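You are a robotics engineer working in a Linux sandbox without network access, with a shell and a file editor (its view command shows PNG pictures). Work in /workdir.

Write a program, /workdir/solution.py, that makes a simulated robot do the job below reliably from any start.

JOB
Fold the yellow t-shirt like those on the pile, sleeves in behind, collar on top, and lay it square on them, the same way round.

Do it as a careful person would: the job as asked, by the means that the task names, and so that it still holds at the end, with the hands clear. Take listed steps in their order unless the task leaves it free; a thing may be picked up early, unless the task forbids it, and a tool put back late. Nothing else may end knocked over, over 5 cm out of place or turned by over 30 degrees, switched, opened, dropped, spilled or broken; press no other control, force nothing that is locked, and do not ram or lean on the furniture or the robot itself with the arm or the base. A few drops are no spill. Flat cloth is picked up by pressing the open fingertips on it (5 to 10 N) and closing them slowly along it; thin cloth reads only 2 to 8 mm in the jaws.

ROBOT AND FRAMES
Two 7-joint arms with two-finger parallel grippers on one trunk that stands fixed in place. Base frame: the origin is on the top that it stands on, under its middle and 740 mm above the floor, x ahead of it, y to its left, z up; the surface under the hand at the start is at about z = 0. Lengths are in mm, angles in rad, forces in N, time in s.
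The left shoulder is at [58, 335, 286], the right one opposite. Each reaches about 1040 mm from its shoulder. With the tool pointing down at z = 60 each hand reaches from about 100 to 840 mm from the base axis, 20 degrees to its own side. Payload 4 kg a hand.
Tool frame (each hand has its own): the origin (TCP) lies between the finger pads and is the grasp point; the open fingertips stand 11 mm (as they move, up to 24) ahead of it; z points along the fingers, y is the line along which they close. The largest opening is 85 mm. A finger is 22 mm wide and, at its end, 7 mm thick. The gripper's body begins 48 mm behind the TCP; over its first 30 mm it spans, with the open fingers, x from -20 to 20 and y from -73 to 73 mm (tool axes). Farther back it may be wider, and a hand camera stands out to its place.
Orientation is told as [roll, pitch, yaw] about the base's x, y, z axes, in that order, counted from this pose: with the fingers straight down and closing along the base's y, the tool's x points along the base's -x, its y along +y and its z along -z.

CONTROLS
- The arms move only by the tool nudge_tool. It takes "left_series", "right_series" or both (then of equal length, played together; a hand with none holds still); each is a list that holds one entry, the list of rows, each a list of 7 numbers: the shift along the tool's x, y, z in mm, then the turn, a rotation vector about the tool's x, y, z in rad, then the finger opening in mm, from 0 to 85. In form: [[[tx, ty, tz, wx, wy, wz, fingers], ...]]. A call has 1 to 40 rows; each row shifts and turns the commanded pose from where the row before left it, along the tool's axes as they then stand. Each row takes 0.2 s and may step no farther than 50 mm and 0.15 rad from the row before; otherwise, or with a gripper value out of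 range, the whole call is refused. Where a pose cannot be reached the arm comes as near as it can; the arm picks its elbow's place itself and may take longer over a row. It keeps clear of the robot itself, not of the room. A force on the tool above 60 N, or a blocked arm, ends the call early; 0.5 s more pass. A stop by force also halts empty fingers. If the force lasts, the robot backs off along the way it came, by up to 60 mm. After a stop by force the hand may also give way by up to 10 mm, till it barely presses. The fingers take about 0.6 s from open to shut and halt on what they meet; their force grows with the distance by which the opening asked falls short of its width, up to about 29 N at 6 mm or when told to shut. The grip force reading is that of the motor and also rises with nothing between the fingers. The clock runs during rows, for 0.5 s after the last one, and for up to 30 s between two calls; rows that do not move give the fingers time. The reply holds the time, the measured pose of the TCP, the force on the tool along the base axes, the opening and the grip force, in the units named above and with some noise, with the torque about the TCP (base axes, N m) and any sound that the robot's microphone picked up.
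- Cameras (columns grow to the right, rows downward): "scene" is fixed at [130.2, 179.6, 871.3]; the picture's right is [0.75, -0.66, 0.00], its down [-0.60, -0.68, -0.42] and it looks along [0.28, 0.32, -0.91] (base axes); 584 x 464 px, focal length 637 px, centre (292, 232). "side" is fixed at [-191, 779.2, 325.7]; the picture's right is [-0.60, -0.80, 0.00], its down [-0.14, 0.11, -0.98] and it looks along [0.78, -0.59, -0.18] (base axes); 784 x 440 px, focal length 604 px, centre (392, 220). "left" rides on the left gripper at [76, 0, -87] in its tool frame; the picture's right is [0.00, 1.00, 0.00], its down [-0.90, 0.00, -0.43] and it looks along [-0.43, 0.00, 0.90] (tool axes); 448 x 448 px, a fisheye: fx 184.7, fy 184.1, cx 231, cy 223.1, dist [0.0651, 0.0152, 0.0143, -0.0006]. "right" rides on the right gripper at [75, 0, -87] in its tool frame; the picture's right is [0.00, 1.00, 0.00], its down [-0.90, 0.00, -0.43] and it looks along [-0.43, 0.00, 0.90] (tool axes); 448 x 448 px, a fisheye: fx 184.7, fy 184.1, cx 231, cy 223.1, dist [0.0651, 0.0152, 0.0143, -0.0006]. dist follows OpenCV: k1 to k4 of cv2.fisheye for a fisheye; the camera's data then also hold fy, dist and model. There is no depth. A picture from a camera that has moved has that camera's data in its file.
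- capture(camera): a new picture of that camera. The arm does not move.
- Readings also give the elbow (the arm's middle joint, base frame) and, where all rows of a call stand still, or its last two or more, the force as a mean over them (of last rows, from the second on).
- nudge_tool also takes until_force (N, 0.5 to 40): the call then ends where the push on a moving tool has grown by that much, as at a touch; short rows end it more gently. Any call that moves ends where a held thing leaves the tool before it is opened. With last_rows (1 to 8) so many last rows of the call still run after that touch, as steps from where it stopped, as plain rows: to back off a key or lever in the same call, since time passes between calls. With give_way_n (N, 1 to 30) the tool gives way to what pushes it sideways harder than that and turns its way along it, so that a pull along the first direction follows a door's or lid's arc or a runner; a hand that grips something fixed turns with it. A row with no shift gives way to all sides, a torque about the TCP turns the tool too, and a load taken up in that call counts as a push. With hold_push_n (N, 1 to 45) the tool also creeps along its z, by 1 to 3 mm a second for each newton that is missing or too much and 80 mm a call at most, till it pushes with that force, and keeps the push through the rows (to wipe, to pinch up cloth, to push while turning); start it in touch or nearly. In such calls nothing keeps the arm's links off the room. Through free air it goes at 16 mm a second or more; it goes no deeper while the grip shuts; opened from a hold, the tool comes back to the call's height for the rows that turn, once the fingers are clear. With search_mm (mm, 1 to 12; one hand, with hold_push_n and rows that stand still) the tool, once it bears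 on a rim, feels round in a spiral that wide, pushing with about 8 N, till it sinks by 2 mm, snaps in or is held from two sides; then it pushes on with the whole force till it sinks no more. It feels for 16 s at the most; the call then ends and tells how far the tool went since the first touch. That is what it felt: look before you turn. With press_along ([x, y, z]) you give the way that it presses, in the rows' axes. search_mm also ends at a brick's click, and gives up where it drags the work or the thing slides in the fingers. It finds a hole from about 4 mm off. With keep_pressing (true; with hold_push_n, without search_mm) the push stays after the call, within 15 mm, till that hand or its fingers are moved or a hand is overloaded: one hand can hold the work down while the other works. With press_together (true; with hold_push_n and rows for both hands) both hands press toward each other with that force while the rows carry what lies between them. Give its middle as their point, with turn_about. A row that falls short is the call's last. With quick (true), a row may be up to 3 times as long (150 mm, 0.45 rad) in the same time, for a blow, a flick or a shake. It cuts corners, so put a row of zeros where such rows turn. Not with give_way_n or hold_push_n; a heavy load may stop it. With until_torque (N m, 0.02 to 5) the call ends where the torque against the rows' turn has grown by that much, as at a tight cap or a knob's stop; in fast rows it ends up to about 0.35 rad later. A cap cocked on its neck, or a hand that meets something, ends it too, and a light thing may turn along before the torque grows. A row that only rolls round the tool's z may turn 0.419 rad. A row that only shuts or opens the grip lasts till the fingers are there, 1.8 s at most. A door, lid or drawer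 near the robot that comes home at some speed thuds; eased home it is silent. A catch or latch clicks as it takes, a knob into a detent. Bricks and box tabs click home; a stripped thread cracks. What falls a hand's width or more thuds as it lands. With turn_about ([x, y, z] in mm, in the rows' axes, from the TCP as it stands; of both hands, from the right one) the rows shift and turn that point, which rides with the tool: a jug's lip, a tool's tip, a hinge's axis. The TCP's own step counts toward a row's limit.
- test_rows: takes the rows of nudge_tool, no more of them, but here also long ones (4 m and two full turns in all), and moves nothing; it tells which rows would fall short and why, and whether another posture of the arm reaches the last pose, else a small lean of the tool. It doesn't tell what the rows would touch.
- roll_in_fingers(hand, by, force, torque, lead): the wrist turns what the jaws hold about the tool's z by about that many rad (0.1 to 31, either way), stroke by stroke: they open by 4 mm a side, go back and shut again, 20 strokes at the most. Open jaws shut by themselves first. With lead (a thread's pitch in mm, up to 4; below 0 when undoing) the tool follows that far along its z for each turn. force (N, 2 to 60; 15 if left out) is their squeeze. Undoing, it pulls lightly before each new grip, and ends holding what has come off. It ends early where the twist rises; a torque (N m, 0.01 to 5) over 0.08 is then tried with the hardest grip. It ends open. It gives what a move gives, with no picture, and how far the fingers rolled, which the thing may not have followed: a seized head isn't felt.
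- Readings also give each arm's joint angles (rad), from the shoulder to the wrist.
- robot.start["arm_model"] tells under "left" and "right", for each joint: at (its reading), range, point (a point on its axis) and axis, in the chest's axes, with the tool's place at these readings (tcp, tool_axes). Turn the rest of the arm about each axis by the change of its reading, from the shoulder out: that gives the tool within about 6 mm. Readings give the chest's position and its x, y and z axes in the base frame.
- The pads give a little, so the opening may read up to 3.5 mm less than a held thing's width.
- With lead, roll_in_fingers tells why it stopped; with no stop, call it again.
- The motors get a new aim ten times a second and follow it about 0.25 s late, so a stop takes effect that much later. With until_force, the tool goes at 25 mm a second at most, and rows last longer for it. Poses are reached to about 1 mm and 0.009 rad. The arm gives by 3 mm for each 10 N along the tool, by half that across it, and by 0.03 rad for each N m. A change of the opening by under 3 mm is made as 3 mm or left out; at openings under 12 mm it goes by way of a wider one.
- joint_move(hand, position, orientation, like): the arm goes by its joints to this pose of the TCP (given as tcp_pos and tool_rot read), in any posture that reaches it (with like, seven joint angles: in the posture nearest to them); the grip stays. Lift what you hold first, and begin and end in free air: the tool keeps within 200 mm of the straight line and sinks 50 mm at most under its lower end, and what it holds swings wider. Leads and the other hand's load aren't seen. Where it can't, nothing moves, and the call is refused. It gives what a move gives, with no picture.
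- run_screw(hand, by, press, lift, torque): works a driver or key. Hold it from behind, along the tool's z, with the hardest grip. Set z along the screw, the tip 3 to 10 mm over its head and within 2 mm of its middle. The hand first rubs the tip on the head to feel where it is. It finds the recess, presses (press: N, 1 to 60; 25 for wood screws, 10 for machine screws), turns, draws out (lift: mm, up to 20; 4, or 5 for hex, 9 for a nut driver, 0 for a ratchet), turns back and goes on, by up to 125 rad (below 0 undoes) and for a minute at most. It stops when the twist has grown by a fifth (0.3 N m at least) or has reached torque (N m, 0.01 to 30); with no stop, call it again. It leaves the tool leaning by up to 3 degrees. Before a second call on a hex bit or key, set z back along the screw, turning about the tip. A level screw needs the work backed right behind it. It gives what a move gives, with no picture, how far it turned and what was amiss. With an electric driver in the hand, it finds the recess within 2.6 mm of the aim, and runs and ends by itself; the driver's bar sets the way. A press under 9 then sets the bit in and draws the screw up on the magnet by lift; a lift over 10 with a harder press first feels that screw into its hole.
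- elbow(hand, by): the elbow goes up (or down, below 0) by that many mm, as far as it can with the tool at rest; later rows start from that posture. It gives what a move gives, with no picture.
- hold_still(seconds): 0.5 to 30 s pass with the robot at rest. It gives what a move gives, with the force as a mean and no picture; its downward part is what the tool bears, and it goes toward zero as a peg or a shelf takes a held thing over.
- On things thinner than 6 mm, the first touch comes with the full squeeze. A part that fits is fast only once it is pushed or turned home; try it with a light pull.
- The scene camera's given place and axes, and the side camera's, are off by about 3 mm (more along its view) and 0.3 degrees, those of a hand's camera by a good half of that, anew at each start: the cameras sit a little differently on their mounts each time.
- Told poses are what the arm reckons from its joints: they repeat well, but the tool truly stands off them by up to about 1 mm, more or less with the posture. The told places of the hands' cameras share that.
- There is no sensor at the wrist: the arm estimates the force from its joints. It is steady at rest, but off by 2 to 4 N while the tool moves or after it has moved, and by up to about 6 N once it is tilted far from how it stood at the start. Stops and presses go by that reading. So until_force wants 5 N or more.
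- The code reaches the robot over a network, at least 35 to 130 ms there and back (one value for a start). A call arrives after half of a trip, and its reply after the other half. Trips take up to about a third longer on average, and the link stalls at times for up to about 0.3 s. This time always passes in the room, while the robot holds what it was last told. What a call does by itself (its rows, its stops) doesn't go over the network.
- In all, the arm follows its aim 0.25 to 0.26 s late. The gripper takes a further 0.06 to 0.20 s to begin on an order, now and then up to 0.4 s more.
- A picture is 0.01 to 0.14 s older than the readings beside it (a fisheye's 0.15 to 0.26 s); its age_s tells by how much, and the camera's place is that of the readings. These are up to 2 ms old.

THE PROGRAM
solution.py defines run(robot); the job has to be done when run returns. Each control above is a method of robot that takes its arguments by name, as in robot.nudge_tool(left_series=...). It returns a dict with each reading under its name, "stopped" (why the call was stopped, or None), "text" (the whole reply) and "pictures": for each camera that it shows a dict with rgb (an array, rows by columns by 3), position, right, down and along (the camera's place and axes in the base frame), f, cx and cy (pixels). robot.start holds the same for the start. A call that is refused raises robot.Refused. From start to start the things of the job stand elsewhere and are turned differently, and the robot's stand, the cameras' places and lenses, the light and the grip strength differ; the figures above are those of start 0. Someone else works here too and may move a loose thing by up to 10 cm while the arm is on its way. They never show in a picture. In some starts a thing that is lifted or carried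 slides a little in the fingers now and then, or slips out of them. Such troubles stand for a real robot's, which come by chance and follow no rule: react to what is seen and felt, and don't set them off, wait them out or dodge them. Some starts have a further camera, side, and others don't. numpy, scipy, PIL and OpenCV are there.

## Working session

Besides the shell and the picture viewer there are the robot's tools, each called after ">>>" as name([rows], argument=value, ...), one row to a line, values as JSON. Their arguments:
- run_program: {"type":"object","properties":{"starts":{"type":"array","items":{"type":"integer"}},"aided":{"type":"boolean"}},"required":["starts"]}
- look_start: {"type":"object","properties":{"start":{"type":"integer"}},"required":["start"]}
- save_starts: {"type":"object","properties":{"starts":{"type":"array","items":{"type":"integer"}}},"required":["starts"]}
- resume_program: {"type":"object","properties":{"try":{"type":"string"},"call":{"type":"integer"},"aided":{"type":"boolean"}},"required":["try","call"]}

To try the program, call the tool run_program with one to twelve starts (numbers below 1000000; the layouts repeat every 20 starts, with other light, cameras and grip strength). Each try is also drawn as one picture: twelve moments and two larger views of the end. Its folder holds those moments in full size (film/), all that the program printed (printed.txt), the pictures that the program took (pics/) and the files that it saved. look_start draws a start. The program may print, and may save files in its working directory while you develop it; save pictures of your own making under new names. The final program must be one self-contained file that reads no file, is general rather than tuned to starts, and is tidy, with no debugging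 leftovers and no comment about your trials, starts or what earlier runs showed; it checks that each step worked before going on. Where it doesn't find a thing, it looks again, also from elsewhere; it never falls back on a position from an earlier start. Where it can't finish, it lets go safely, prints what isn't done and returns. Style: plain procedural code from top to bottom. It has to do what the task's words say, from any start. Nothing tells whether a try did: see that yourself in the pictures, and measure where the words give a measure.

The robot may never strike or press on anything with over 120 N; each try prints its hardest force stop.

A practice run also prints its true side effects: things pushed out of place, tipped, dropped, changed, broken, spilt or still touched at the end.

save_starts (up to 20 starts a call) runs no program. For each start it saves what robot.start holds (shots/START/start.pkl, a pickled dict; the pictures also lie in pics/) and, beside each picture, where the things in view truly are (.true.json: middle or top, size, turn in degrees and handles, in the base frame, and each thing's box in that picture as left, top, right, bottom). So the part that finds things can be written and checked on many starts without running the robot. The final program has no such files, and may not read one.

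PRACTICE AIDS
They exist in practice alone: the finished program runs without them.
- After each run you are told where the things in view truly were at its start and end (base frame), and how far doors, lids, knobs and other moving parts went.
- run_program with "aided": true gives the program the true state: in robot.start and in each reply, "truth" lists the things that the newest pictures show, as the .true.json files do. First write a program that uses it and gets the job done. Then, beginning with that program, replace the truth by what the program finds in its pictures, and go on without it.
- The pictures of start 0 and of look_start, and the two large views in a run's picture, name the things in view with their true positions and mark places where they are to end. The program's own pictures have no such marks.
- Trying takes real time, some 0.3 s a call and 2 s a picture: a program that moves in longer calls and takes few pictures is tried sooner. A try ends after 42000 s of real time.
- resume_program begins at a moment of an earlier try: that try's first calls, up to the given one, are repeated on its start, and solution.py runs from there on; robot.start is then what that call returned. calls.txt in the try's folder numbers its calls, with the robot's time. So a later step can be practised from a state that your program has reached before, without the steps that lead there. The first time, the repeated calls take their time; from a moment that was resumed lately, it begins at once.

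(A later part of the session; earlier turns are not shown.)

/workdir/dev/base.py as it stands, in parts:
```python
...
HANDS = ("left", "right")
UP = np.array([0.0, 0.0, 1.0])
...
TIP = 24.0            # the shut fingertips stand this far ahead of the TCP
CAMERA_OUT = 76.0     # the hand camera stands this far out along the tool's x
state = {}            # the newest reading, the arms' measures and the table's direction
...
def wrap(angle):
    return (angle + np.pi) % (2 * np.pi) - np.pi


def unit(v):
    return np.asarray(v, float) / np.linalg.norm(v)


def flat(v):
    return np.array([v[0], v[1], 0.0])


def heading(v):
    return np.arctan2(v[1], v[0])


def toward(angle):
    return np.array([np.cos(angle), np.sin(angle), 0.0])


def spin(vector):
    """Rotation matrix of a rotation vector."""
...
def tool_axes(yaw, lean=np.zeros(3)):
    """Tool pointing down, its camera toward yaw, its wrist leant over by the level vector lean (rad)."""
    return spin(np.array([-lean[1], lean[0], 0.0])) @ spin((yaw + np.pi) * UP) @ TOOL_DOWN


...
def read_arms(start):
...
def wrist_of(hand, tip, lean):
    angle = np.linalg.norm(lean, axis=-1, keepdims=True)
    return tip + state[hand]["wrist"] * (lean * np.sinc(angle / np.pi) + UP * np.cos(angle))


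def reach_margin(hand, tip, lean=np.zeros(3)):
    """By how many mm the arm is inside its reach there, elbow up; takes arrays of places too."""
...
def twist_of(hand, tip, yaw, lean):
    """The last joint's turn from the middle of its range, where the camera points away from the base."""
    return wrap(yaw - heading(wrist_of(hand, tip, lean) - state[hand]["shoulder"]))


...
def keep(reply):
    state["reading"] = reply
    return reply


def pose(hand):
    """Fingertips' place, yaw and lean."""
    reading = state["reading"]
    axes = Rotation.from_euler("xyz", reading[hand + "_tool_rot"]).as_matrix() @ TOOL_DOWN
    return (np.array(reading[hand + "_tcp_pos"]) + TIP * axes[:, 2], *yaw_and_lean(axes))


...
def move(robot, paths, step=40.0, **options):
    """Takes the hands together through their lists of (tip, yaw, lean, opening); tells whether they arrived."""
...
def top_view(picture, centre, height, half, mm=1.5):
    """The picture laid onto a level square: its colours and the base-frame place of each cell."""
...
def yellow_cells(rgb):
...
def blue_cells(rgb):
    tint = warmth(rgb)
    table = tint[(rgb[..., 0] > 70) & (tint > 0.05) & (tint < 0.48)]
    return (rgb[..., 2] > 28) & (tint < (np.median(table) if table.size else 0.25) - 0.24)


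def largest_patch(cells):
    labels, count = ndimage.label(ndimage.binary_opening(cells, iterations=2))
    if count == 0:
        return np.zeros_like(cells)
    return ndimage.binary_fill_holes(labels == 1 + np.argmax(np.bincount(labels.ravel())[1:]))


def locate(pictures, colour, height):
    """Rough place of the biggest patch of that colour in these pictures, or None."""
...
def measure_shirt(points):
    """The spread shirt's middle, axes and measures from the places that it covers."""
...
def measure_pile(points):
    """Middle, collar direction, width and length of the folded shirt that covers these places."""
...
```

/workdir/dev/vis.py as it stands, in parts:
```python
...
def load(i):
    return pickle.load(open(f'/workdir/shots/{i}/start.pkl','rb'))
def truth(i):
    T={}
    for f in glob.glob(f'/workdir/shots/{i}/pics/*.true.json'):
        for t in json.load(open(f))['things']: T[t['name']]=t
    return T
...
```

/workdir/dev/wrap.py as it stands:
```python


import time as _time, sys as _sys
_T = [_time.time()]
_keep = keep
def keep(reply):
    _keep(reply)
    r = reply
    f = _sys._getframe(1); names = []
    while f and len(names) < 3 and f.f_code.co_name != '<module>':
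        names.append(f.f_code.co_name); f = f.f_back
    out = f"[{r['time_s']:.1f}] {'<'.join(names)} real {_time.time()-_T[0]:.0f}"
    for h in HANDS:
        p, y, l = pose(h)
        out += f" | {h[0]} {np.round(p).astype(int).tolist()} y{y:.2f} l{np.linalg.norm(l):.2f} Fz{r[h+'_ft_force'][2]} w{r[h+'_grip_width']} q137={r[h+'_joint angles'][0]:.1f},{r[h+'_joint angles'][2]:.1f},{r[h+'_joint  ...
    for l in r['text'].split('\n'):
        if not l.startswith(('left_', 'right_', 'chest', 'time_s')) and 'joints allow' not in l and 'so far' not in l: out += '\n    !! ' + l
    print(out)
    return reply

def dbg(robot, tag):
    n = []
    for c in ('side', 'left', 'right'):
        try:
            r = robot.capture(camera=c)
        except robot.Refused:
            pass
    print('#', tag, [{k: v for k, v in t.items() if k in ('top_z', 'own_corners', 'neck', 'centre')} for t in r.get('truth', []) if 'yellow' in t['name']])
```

View /workdir/pics/m.png

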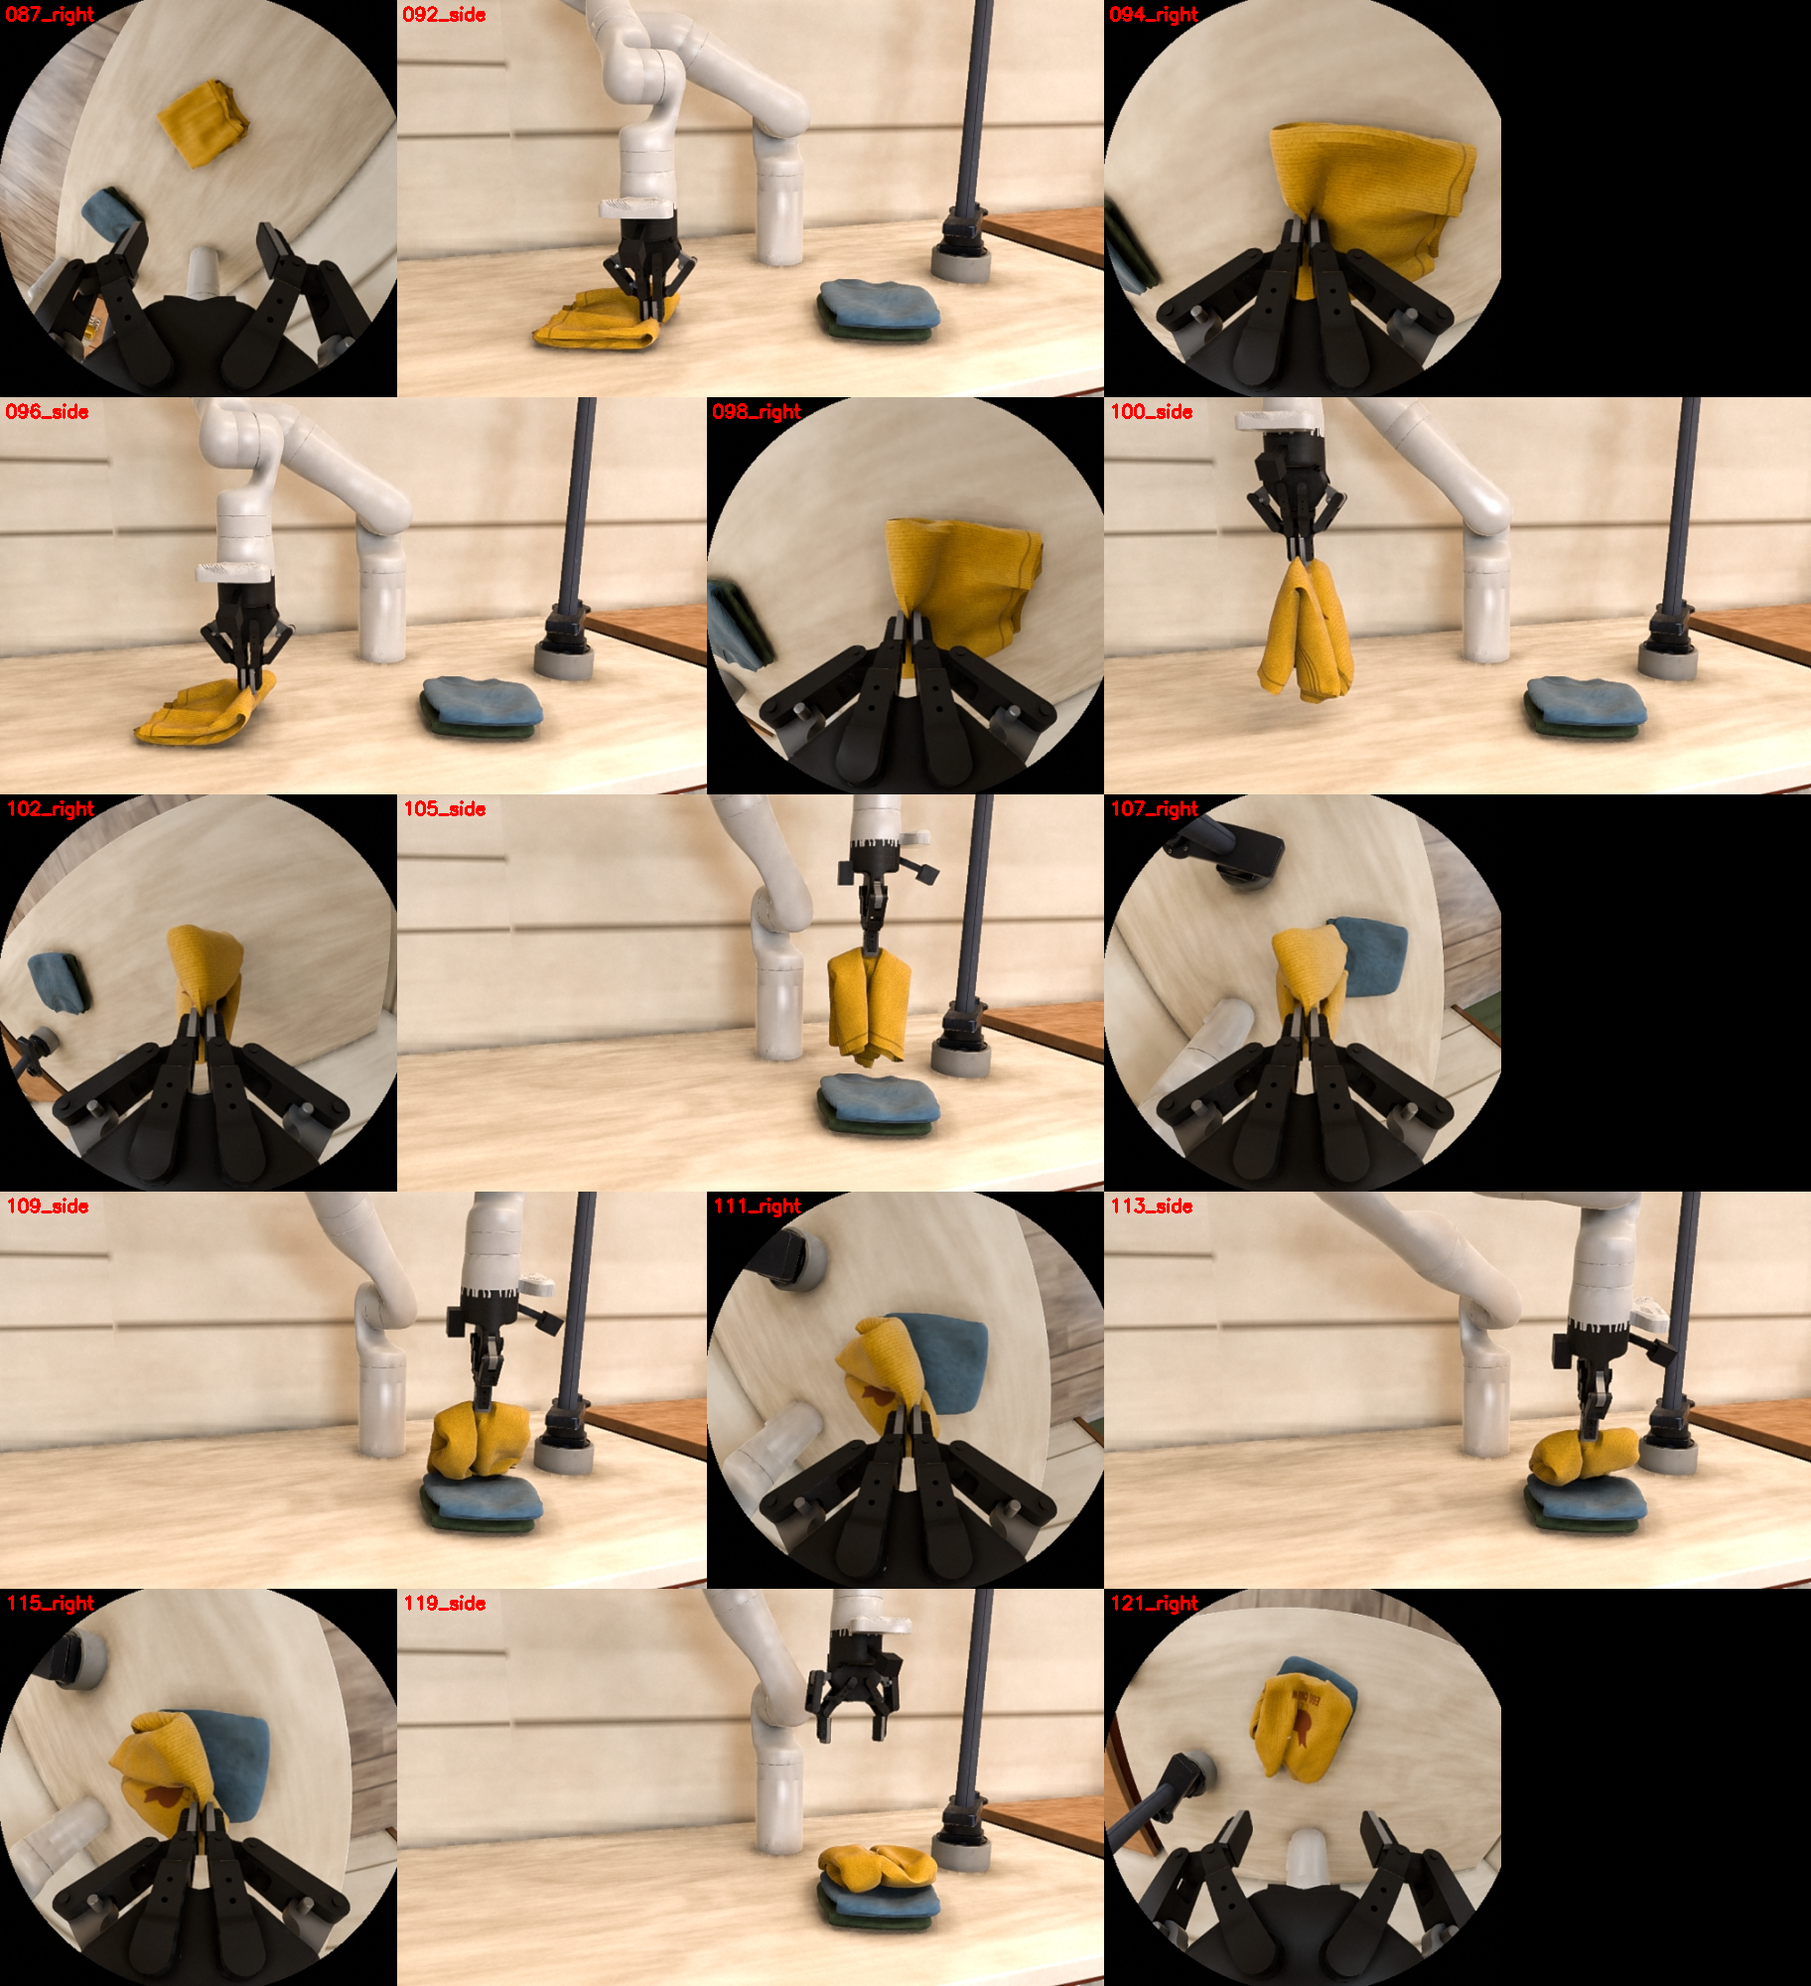

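```bash
cd /workdir; cp dev/steps.py dev/steps_flip.py; cat > dev/steps.py <<'E'


# ---------------------------------------------------------------- looking

UPRIGHT = np.zeros(3)
CLOTH_TOP = 4.0
PILE_TOP = 40.0
P = dict(splay=0.15, turn_max=25, lean_end=0.35, tuck_T=40)


def picture_from(robot, camera):
    return robot.capture(camera=camera)["pictures"][camera]


def lookout(hand, place, height=400.0):
    """A hand pose with its camera over this place."""
    out = unit(flat(place - state[hand]["shoulder"]))
    best = None
    for swing, back in itertools.product((0.0, 0.8, -0.8, 1.6, -1.6), (0.0, 0.15, 0.3, -0.15)):
        yaw, lean = heading(out) + swing, -back * out
        axes = tool_axes(yaw, lean)
        tip = flat(place) + height * UP - 0.5 * height * back * out - axes @ (CAMERA_OUT, 0, -87 - TIP)
        merit = min(reach_margin(hand, tip, lean), 25) - 10 * abs(back) - 2 * abs(swing)
        if best is None or merit > best[0]:
            best = (merit, (tip, yaw, lean, 85.0))
    return best[1]


def rest_pose(hand):
    """Up and out of the other hand's way."""
    out = state["along"]
    return flat(state[hand]["shoulder"]) + 400 * out + 200 * UP, heading(out), UPRIGHT, 85.0


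def settle(robot, hand):
    """Brings the elbow back over the line from the shoulder to the wrist."""
    reading = state["reading"]
    joints = reading[hand + "_joint angles"]
    if abs(joints[2]) > 0.6:
        tip, yaw, lean = pose(hand)
        bearing = heading(wrist_of(hand, tip, lean) - state[hand]["shoulder"])
        sense = state[hand]["sense"]
        like = [sense * bearing, 0.3, 0.0, joints[3], 0.0, joints[5], sense * twist_of(hand, tip, yaw, lean)]
        try:
            keep(robot.joint_move(hand=hand, position=list(reading[hand + "_tcp_pos"]),
                                  orientation=list(reading[hand + "_tool_rot"]), like=[float(q) for q in like]))
        except robot.Refused as e:
            print('settle refused', e)


def shirt_points(robot, hand, place, height=CLOTH_TOP):
    rgb, places = top_view(picture_from(robot, hand), place, height, 340)
    return places[largest_patch(yellow_cells(rgb))]


def look_at_shirt(robot, place, height=CLOTH_TOP):
    near, far = state["near"], state["far"]
    move(robot, {far: [rest_pose(far)]})
    move(robot, {near: [lookout(near, place)]})
    keep(robot.hold_still(seconds=0.5))
    return shirt_points(robot, near, place, height)


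def look_at_pile(robot, place):
    far = state["far"]
    move(robot, {far: [lookout(far, place, 330)]})
    rgb, places = top_view(picture_from(robot, far), place, PILE_TOP - 5, 220, 1.0)
    return measure_pile(places[largest_patch(blue_cells(rgb))])


def straight_edge(points, along, out, low, high):
    """Fits the patch's edge toward out, between two marks along it: a place on it and its direction."""
    u, v = points @ along, points @ out
    marks = np.arange(low, high, 6.0)
    rim = np.array([(m, v[np.abs(u - m) < 3].max()) for m in marks if np.any(np.abs(u - m) < 3)])
    slopes = (rim[len(rim) // 2:, 1][:len(rim) // 2] - rim[:len(rim) // 2, 1]) / (rim[len(rim) // 2, 0] - rim[0, 0])
    slope = np.median(slopes)
    return np.median(rim[:, 1] - slope * rim[:, 0]) * out, unit(along + slope * out)


def measure_body(points, up, length):
    """Axes and width of a shape with two straight sides that run this far up from the hem; origin mid hem."""
    for _ in range(2):
        right, y = np.cross(up, UP), points @ up
        sides = [straight_edge(points, up, s * right, y.min() + 25, y.min() + length) for s in (-1, 1)]
        up = unit(sides[0][1] + sides[1][1])
    right, y = np.cross(up, UP), points @ up
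    level = y.min() + length / 2
    offsets = [(place + (level - place @ up) / (along @ up) * along) @ right for place, along in sides]
    x = points @ right - np.mean(offsets)
    hem = np.percentile(y[np.abs(x) < 40], 0.2)
    return dict(middle=np.mean(offsets) * right + hem * up, up=up, right=right, half=(offsets[1] - offsets[0]) / 2,
                hem=0.0, x=x, y=y - hem, taper=np.degrees(wrap(heading(sides[0][1]) - heading(sides[1][1]))))


# ---------------------------------------------------------------- planning

def room_margin(places, pile):
    """How far cloth at these places stays from the pile, the robot's feet and the table's edges."""
    offset = places - pile["middle"]
    gap = np.hypot(np.maximum(np.abs(offset @ pile["right"]) - pile["width"] / 2, 0),
                   np.maximum(np.abs(offset @ pile["up"]) - pile["length"] / 2, 0)) - 25
    feet = [np.linalg.norm((places - foot)[..., :2], axis=-1) - 60
            for foot in (np.zeros(3), state["left"]["shoulder"], state["right"]["shoulder"])]
    across = places @ state["across"]
    return np.minimum.reduce([gap, *feet, across - state["table"][0], state["table"][1] - across])


def top_at(shirt, x):
    return shirt["y"][np.abs(shirt["x"] - x) < 4].max()


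def crease_points(shirt, x):
    """The two pinch points, by hand, on the fold line that runs up the shirt at x."""
    line = shirt["middle"] + x * shirt["right"]
    ends = [line + (top_at(shirt, x) - 18) * shirt["up"], line + (shirt["hem"] + 13) * shirt["up"]]
    ends.sort(key=lambda p: p @ state["across"])
    return {state["near"]: ends[0], state["far"]: ends[1]}


def plan_first_fold(shirt, pile, width):
    """A shift of the spread shirt, then where its first fold is to lie and by how much it is turned."""
    near, far = state["near"], state["far"]
    side = np.sign(-state["along"] @ shirt["right"])
    ends, out = crease_points(shirt, side * width / 2), side * shirt["right"]
    middle, bar = (ends[near] + ends[far]) / 2, (ends[near] - ends[far]) / 2
    ticks = np.arange(-320, 321, 8.0)
    shifts = np.array([(x, y, 0) for x in ticks for y in ticks])
    spots = middle + shifts
    best = None
    for turn in np.radians(np.arange(-P['turn_max'], P['turn_max'] + 1, 5.0)):
        new_out, new_bar = spin(turn * UP) @ out, spin(turn * UP) @ bar
        margins = []
        for hand, sign in ((near, 1), (far, -1)):
            margins += [reach_margin(hand, spots + sign * new_bar + 10 * UP) + 30,
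                        reach_margin(hand, spots + sign * new_bar - (width - 12) * new_out + 20 * UP)]
        margins += [room_margin(spots + f * new_bar + d * new_out, pile)
                    for f in np.linspace(-1, 1, 7) for d in (12, 12 - width / 2 - shirt["half"])]
        merit = np.minimum(np.minimum.reduce(margins), 25) - 25 * abs(turn) - 0.01 * np.linalg.norm(shifts, axis=1)
        if best is None or merit.max() > best[0]:
            best = (merit.max(), spots[np.argmax(merit)], turn, np.minimum.reduce(margins)[np.argmax(merit)])
    _, spot, turn, margin = best
    way = spin(turn / 2 * UP) @ out
    reach = np.minimum.reduce([reach_margin(hand, ends[hand] + shifts + 20 * UP) for hand in HANDS])
    corners = [(x * shirt["half"], shirt["hem"] + 13) for x in (-1, 1)] + [(x * shirt["span"], 70) for x in (-1, 1)]
    room = np.minimum.reduce([room_margin(shirt["middle"] + x * shirt["right"] + y * shirt["up"] + shifts, pile)
                              for x, y in corners])
    pull = (spot - spots) @ way - abs(turn) * np.linalg.norm(bar)
    sway = np.linalg.norm(np.cross(spot - spots, way), axis=1)
    fit = np.minimum.reduce([reach, room + 25, pull + 20, 55 - sway])
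    shift = shifts[np.argmax(np.minimum(fit, 18) - 0.02 * np.linalg.norm(shifts, axis=1))]
    still = fit[len(shifts) // 2] > 5
    k = len(shifts) // 2 if still else np.argmax(np.minimum(fit, 18) - 0.02 * np.linalg.norm(shifts, axis=1))
    print('plan: margin %.0f turn %.0f spot %.0f %.0f | shift %.0f %.0f fit %.0f pull %.0f sway %.0f' % (
        margin, np.degrees(turn), spot @ state['along'], spot @ state['across'], shifts[k] @ state['along'], shifts[k] @ state['across'], fit[k], pull[k], sway[k]))
    return (None if still else shift), ends, out, spot, turn


def fitted_lean(hand, tip, wish, way, side=None):
    """The lean nearest to the wished one with which the arm reaches that place."""
    forward, sideways = (grid.ravel() for grid in np.meshgrid(np.arange(-0.9, 0.31, 0.03), np.arange(-0.3, 0.31, 0.03)))
    if side is not None:
        sideways = np.abs(sideways)
    leans = wish + np.outer(forward, way) + np.outer(sideways, np.cross(way, UP) if side is None else side)
    merit = np.minimum(reach_margin(hand, tip, leans), 14) - 12 * np.hypot(forward, 1.5 * sideways)
    return leans[np.argmax(merit)]


# ---------------------------------------------------------------- handling cloth

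def camera_yaw(hand, place, line):
    """Of the two yaws that put the fingers' width along this line, the one with the wrist less twisted."""
    return min((heading(line), heading(-line)), key=lambda yaw: abs(twist_of(hand, place, yaw, UPRIGHT)))


def pinch(robot, grips, opening, push=7.0):
    """grips: for each hand (place, yaw, lean)."""
    move(robot, {hand: [(place + 50 * UP, yaw, lean, opening), (place + 6 * UP, yaw, lean, opening)]
                 for hand, (place, yaw, lean) in grips.items()})
    rows = [[0, 0, 0, 0, 0, 0, opening]] * 4
    rows += [[0.7 * (-1) ** k, 0, 0, 0, 0, 0, opening * (1 - k / 8)] for k in range(1, 9)] + [[0] * 7] * 2
    keep(robot.nudge_tool(**{hand + "_series": [rows] for hand in grips}, hold_push_n=push))


def let_go(robot, hands, way, opening=24.0):
    paths = {}
    for hand in hands:
        tip, yaw, lean = pose(hand)
        back = -tool_axes(yaw, lean)[:, 2]
        keys = [tip + 0.7 * back, tip + 1.4 * back, tip + 2.1 * back, tip + 12 * back + 4 * way, tip + 25 * back + 10 * way,
                tip + 25 * back + 10 * way + 60 * UP]
        paths[hand] = [(key, yaw, fitted_lean(hand, key, lean, way), opening) for key in keys]
    move(robot, paths, step=30)


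def slide(robot, shirt, shift):
    near = state["near"]
    way = unit(shift)
    place = shirt["middle"] + 85 * way
    yaw = camera_yaw(near, place + shift / 2, way)
    move(robot, {near: [(place + 80 * UP, yaw, UPRIGHT, 85), (place - 6 * UP, yaw, UPRIGHT, 85)]})
    step = tool_axes(yaw).T @ shift
    count = int(np.ceil(np.linalg.norm(shift) / 12))
    rows = [[0, 0, 0, 0, 0, 0, 85]] * 3 + [[*map(float, step / count), 0, 0, 0, 85]] * count
    keep(robot.nudge_tool(**{near + "_series": [rows]}, hold_push_n=5))
    move(robot, {near: [(pose(near)[0] + 80 * UP, yaw, UPRIGHT, 85)]})


def carry(robot, grips, way, keys, step=25.0, close=False):
    """Moves the held line through keys of (its middle, its turn, forward lean)."""
    middle = sum(place for place, _, _ in grips.values()) / 2
    paths = {hand: [] for hand in grips}
    for place, turn, forward in keys:
        rotation = spin(turn * UP)
        for hand, (start, yaw, lean) in grips.items():
            arm = rotation @ (start - middle)
            wish = rotation @ (lean + forward * way)
            paths[hand].append((place + arm, yaw + turn, fitted_lean(hand, place + arm, wish, rotation @ way,
                                                                     unit(arm) if close else None), 0))
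    return move(robot, paths, step=step)


def tuck(robot, ends, out, flap, spot, turn, back):
    """Lifts the fold line till the flap hangs free and draws it outward, so that the flap goes under."""
    near, far = state["near"], state["far"]
    grips = {hand: (ends[hand], camera_yaw(hand, ends[hand], np.cross(out, UP)), UPRIGHT) for hand in HANDS}
    for hand in (near, far):
        place, yaw, lean = grips[hand]
        move(robot, {hand: [(place + 100 * UP, yaw, fitted_lean(hand, place + 100 * UP, lean, out), 36)]})
        settle(robot, hand)
    pinch(robot, grips, 36)
    middle = (ends[near] + ends[far]) / 2
    top = middle - back * out
    carry(robot, grips, out, [(middle - 0.12 * back * out + 45 * UP, 0, 0), (middle - 0.5 * back * out + 0.8 * flap * UP, 0, 0),
                              (top + flap * UP, 0, 0), (top + flap * UP, 0, 0)])
    dbg(robot, 'lifted')
    run_length = np.linalg.norm(spot - top)
    marks = [(10, flap - 22), (45, flap - 32), ((run_length + 0) / 2, flap / 2), (run_length - 45, 32), (run_length - 10, 18), (run_length, 10)]
    keys = [(top + (spot - top) * s / run_length + z * UP, turn * s / run_length, P['lean_end'] * (s / run_length) ** 2) for s, z in marks]
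    carry(robot, grips, out, keys[:3], 20)
    dbg(robot, 'half down')
    carry(robot, grips, out, keys[3:], 20)
    dbg(robot, 'down')
    let_go(robot, HANDS, spin(turn * UP) @ out)


def fold_onto_pile(robot, strip, pile):
    near, far = state["near"], state["far"]
    inset = strip["half"] - 20
    shoulder = np.mean([top_at(strip, s * (strip["half"] - 12)) for s in (-1, 1)])
    cross = shoulder / 2 - 3
    middle, way = strip["middle"] + cross * strip["up"], -strip["up"]
    bar = strip["right"] * np.sign(strip["right"] @ state["along"])
    grips = {near: (middle + inset * bar, heading(bar), 1.4 * P['splay'] * bar), far: (middle - inset * bar, heading(bar), -0.6 * P['splay'] * bar)}
    for hand in (near, far):
        place, yaw, lean = grips[hand]
        away = (place - middle) * 0.8
        move(robot, {hand: [(place + away + 110 * UP, yaw, lean, 44)]})
        settle(robot, hand)
    pinch(robot, grips, 44, 8)
    dbg(robot, 'cross pinched')
    hang = strip["y"].max() - cross - 15
    high = hang + PILE_TOP + 15
    carry(robot, grips, way, [(middle + 40 * UP, 0, 0), (middle + 110 * UP, 0, 0)], close=True)
    dbg(robot, 'half up')
    carry(robot, grips, way, [(middle + high * UP, 0, 0)], close=True)
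    dbg(robot, 'hangs')
    turn = wrap(heading(pile["up"]) - heading(strip["up"]))

    def at(s, z, lean=0.0):
        return pile["middle"] - s * pile["up"] + z * UP, turn, lean

    start = at(-140, high)
    keys = [(middle + high * UP + (start[0] - middle - high * UP) * f, turn * f, 0) for f in np.linspace(0.2, 1, 5)]
    carry(robot, grips, way, keys + [at(-140, hang + 3)], 30, close=True)
    dbg(robot, 'before pile')
    carry(robot, grips, way, [at(-70, hang + 3), at(-20, hang - 10)], 20, close=True)
    dbg(robot, 'brushing')
    carry(robot, grips, way, [at(25, 125, 0.1), at(52, 88, 0.2), at(70, 64, 0.3), at(77, 54, 0.35)], 20, close=True)
    dbg(robot, 'on pile')
    let_go(robot, HANDS, -pile["up"], 30)


def run(robot):
    keep(robot.start)
    read_arms(robot.start)
    pictures = [robot.start["pictures"][name] for name in ("scene", "left", "right")]
    place, pile_place = locate(pictures, yellow_cells, CLOTH_TOP), locate(pictures, blue_cells, PILE_TOP)
    sign = np.sign(place[1])
    state["near"], state["far"] = near, far = HANDS if sign > 0 else HANDS[::-1]
    state["along"], state["across"] = unit((1, sign, 0)), unit((1, -sign, 0))
    state["table"] = (-237, 325)
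    pile = look_at_pile(robot, pile_place)
    print('pile', pile)
    width = pile["width"] + 12
    for _ in range(3):
        shirt = measure_shirt(look_at_shirt(robot, place))
        print('shirt', {k: v for k, v in shirt.items() if k not in 'xy'})
        shift, ends, out, spot, turn = plan_first_fold(shirt, pile, width)
        if shift is None:
            break
        slide(robot, shirt, shift)
        place = shirt["middle"] + shift
    flap = shirt["span"] - width / 2
    pull = (spot - (ends[near] + ends[far]) / 2) @ out - abs(turn) * 150
    tuck(robot, ends, out, flap, spot, turn, max(50, 165 - pull))
    out = spin(turn * UP) @ out
    body = measure_body(look_at_shirt(robot, spot - 120 * out), spin(turn * UP) @ shirt["up"], 170)
    dbg(robot, 'LOOK1')
    print('body', {k: v for k, v in body.items() if k not in 'xy'})
    side = -np.sign(out @ body["right"])
    ends = crease_points(body, side * (body["half"] - shirt["half"] + width / 2))
    out = side * body["right"]
    spot = (ends[near] + ends[far]) / 2 + P['tuck_T'] * out
    tuck(robot, ends, out, flap, spot, 0.0, 120)
    strip = measure_body(look_at_shirt(robot, spot - 70 * out, 8), body["up"], 290)
    dbg(robot, 'LOOK2')
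    print('strip', {k: v for k, v in strip.items() if k not in 'xy'})
    fold_onto_pile(robot, strip, pile)
    tip, yaw, lean = pose(near)
    move(robot, {near: [(tip + 100 * state['along'] + 60 * UP, yaw, lean, 30), rest_pose(near)]})
    move(robot, {far: [lookout(far, pile["middle"], 330)]})
    dbg(robot, 'END')
E
cat > dev/t_plan2.py <<'E'
import sys; sys.path.insert(0,'/workdir/dev')
import numpy as np
from vis import load, truth
src=open('/workdir/dev/base.py').read()+open('/workdir/dev/steps.py').read()
exec(src)
for i in range(20):
    s=load(i); read_arms(s); T=truth(i)
    pictures=[s['pictures'][n] for n in ('scene','left','right')]
    sh=T['yellow t-shirt']; c=flat(sh['centre']); sign=np.sign(c[1])
    state["near"], state["far"] = HANDS if sign > 0 else HANDS[::-1]
    state["along"], state["across"] = unit((1, sign, 0)), unit((1, -sign, 0)); state['table']=(-237,325)
    up=unit(flat(sh['neck'])-c); right=np.cross(up,UP)
    poly=np.array([(133,-178),(133,25),(170,8),(213,80),(133,132),(47,174),(0,162)]); poly=np.vstack([poly,poly[::-1]*(-1,1)]).astype(np.int32)
    g=np.zeros((500,500),np.uint8); cv2.fillPoly(g,[poly+250],1); yy,xx=np.nonzero(g[::2,::2]); x=xx*2-250.; y=yy*2-250.
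    shirt=dict(middle=c,up=up,right=right,hem=-178,neck=162,half=133,span=213,x=x,y=y)
    p=T.get('folded blue t-shirt') or dict(centre=[100,145,30],yaw=110)
    pu=toward(np.radians(p['yaw']+90)); pile=dict(middle=flat(p['centre']),up=pu,right=np.cross(pu,UP),width=152,length=164)
    print(i,'A' if sign>0 else 'B',end=' '); plan_first_fold(shirt,pile,164)
E
time python3 dev/t_plan2.py
```

```text
0 A plan: margin 26 turn -25 spot 418 89 | shift -45 57 fit 21 pull 20 sway 8
1 A plan: margin 19 turn -25 spot 410 106 | shift 6 141 fit 18 pull 19 sway 13
2 A plan: margin 25 turn -10 spot 415 91 | shift 0 147 fit 22 pull 41 sway 33
3 B plan: margin 23 turn 25 spot 437 -70 | shift -45 -79 fit 13 pull 24 sway 35
4 B plan: margin 24 turn 20 spot 415 96 | shift 17 6 fit 19 pull 35 sway 22
5 A plan: margin 28 turn -25 spot 429 51 | shift -11 34 fit 18 pull 22 sway 14
6 B plan: margin 23 turn 15 spot 421 92 | shift 0 0 fit 22 pull 6 sway 32
7 A plan: margin 21 turn -25 spot 418 96 | shift -23 170 fit 20 pull 14 sway 17
8 A plan: margin 25 turn -15 spot 430 56 | shift -17 17 fit 19 pull 56 sway 36
9 A plan: margin 16 turn -25 spot 402 117 | shift -34 181 fit 19 pull 12 sway 36
10 A plan: margin 25 turn 0 spot 415 94 | shift -11 91 fit 20 pull 36 sway 35
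11 B plan: margin 25 turn 10 spot 420 79 | shift 113 11 fit 19 pull 10 sway 31
12 A plan: margin 25 turn -10 spot 424 66 | shift -17 96 fit 19 pull 40 sway 36
13 B plan: margin 29 turn 25 spot 424 78 | shift 51 -28 fit 21 pull 1 sway 29
14 B plan: margin 22 turn 25 spot 413 98 | shift 226 23 fit 20 pull 9 sway 35
15 B plan: margin 24 turn 15 spot 417 87 | shift 0 0 fit 10 pull 9 sway 14
16 A plan: margin 25 turn -20 spot 419 90 | shift 6 164 fit 18 pull 33 sway 35
17 A plan: margin 27 turn -15 spot 427 64 | shift 6 62 fit 21 pull 28 sway 34
18 B plan: margin 26 turn 20 spot 417 84 | shift -40 -28 fit 20 pull 55 sway 28
19 A plan: margin 25 turn -20 spot 420 88 | shift -23 91 fit 19 pull 40 sway 31
real	0m4.166s
user	0m4.106s
sys	0m0.109s
```

```bash
cd /workdir; cat dev/base.py dev/steps.py dev/wrap.py > solution.py; python3 -c "import solution"
```

```text
(no output)
```

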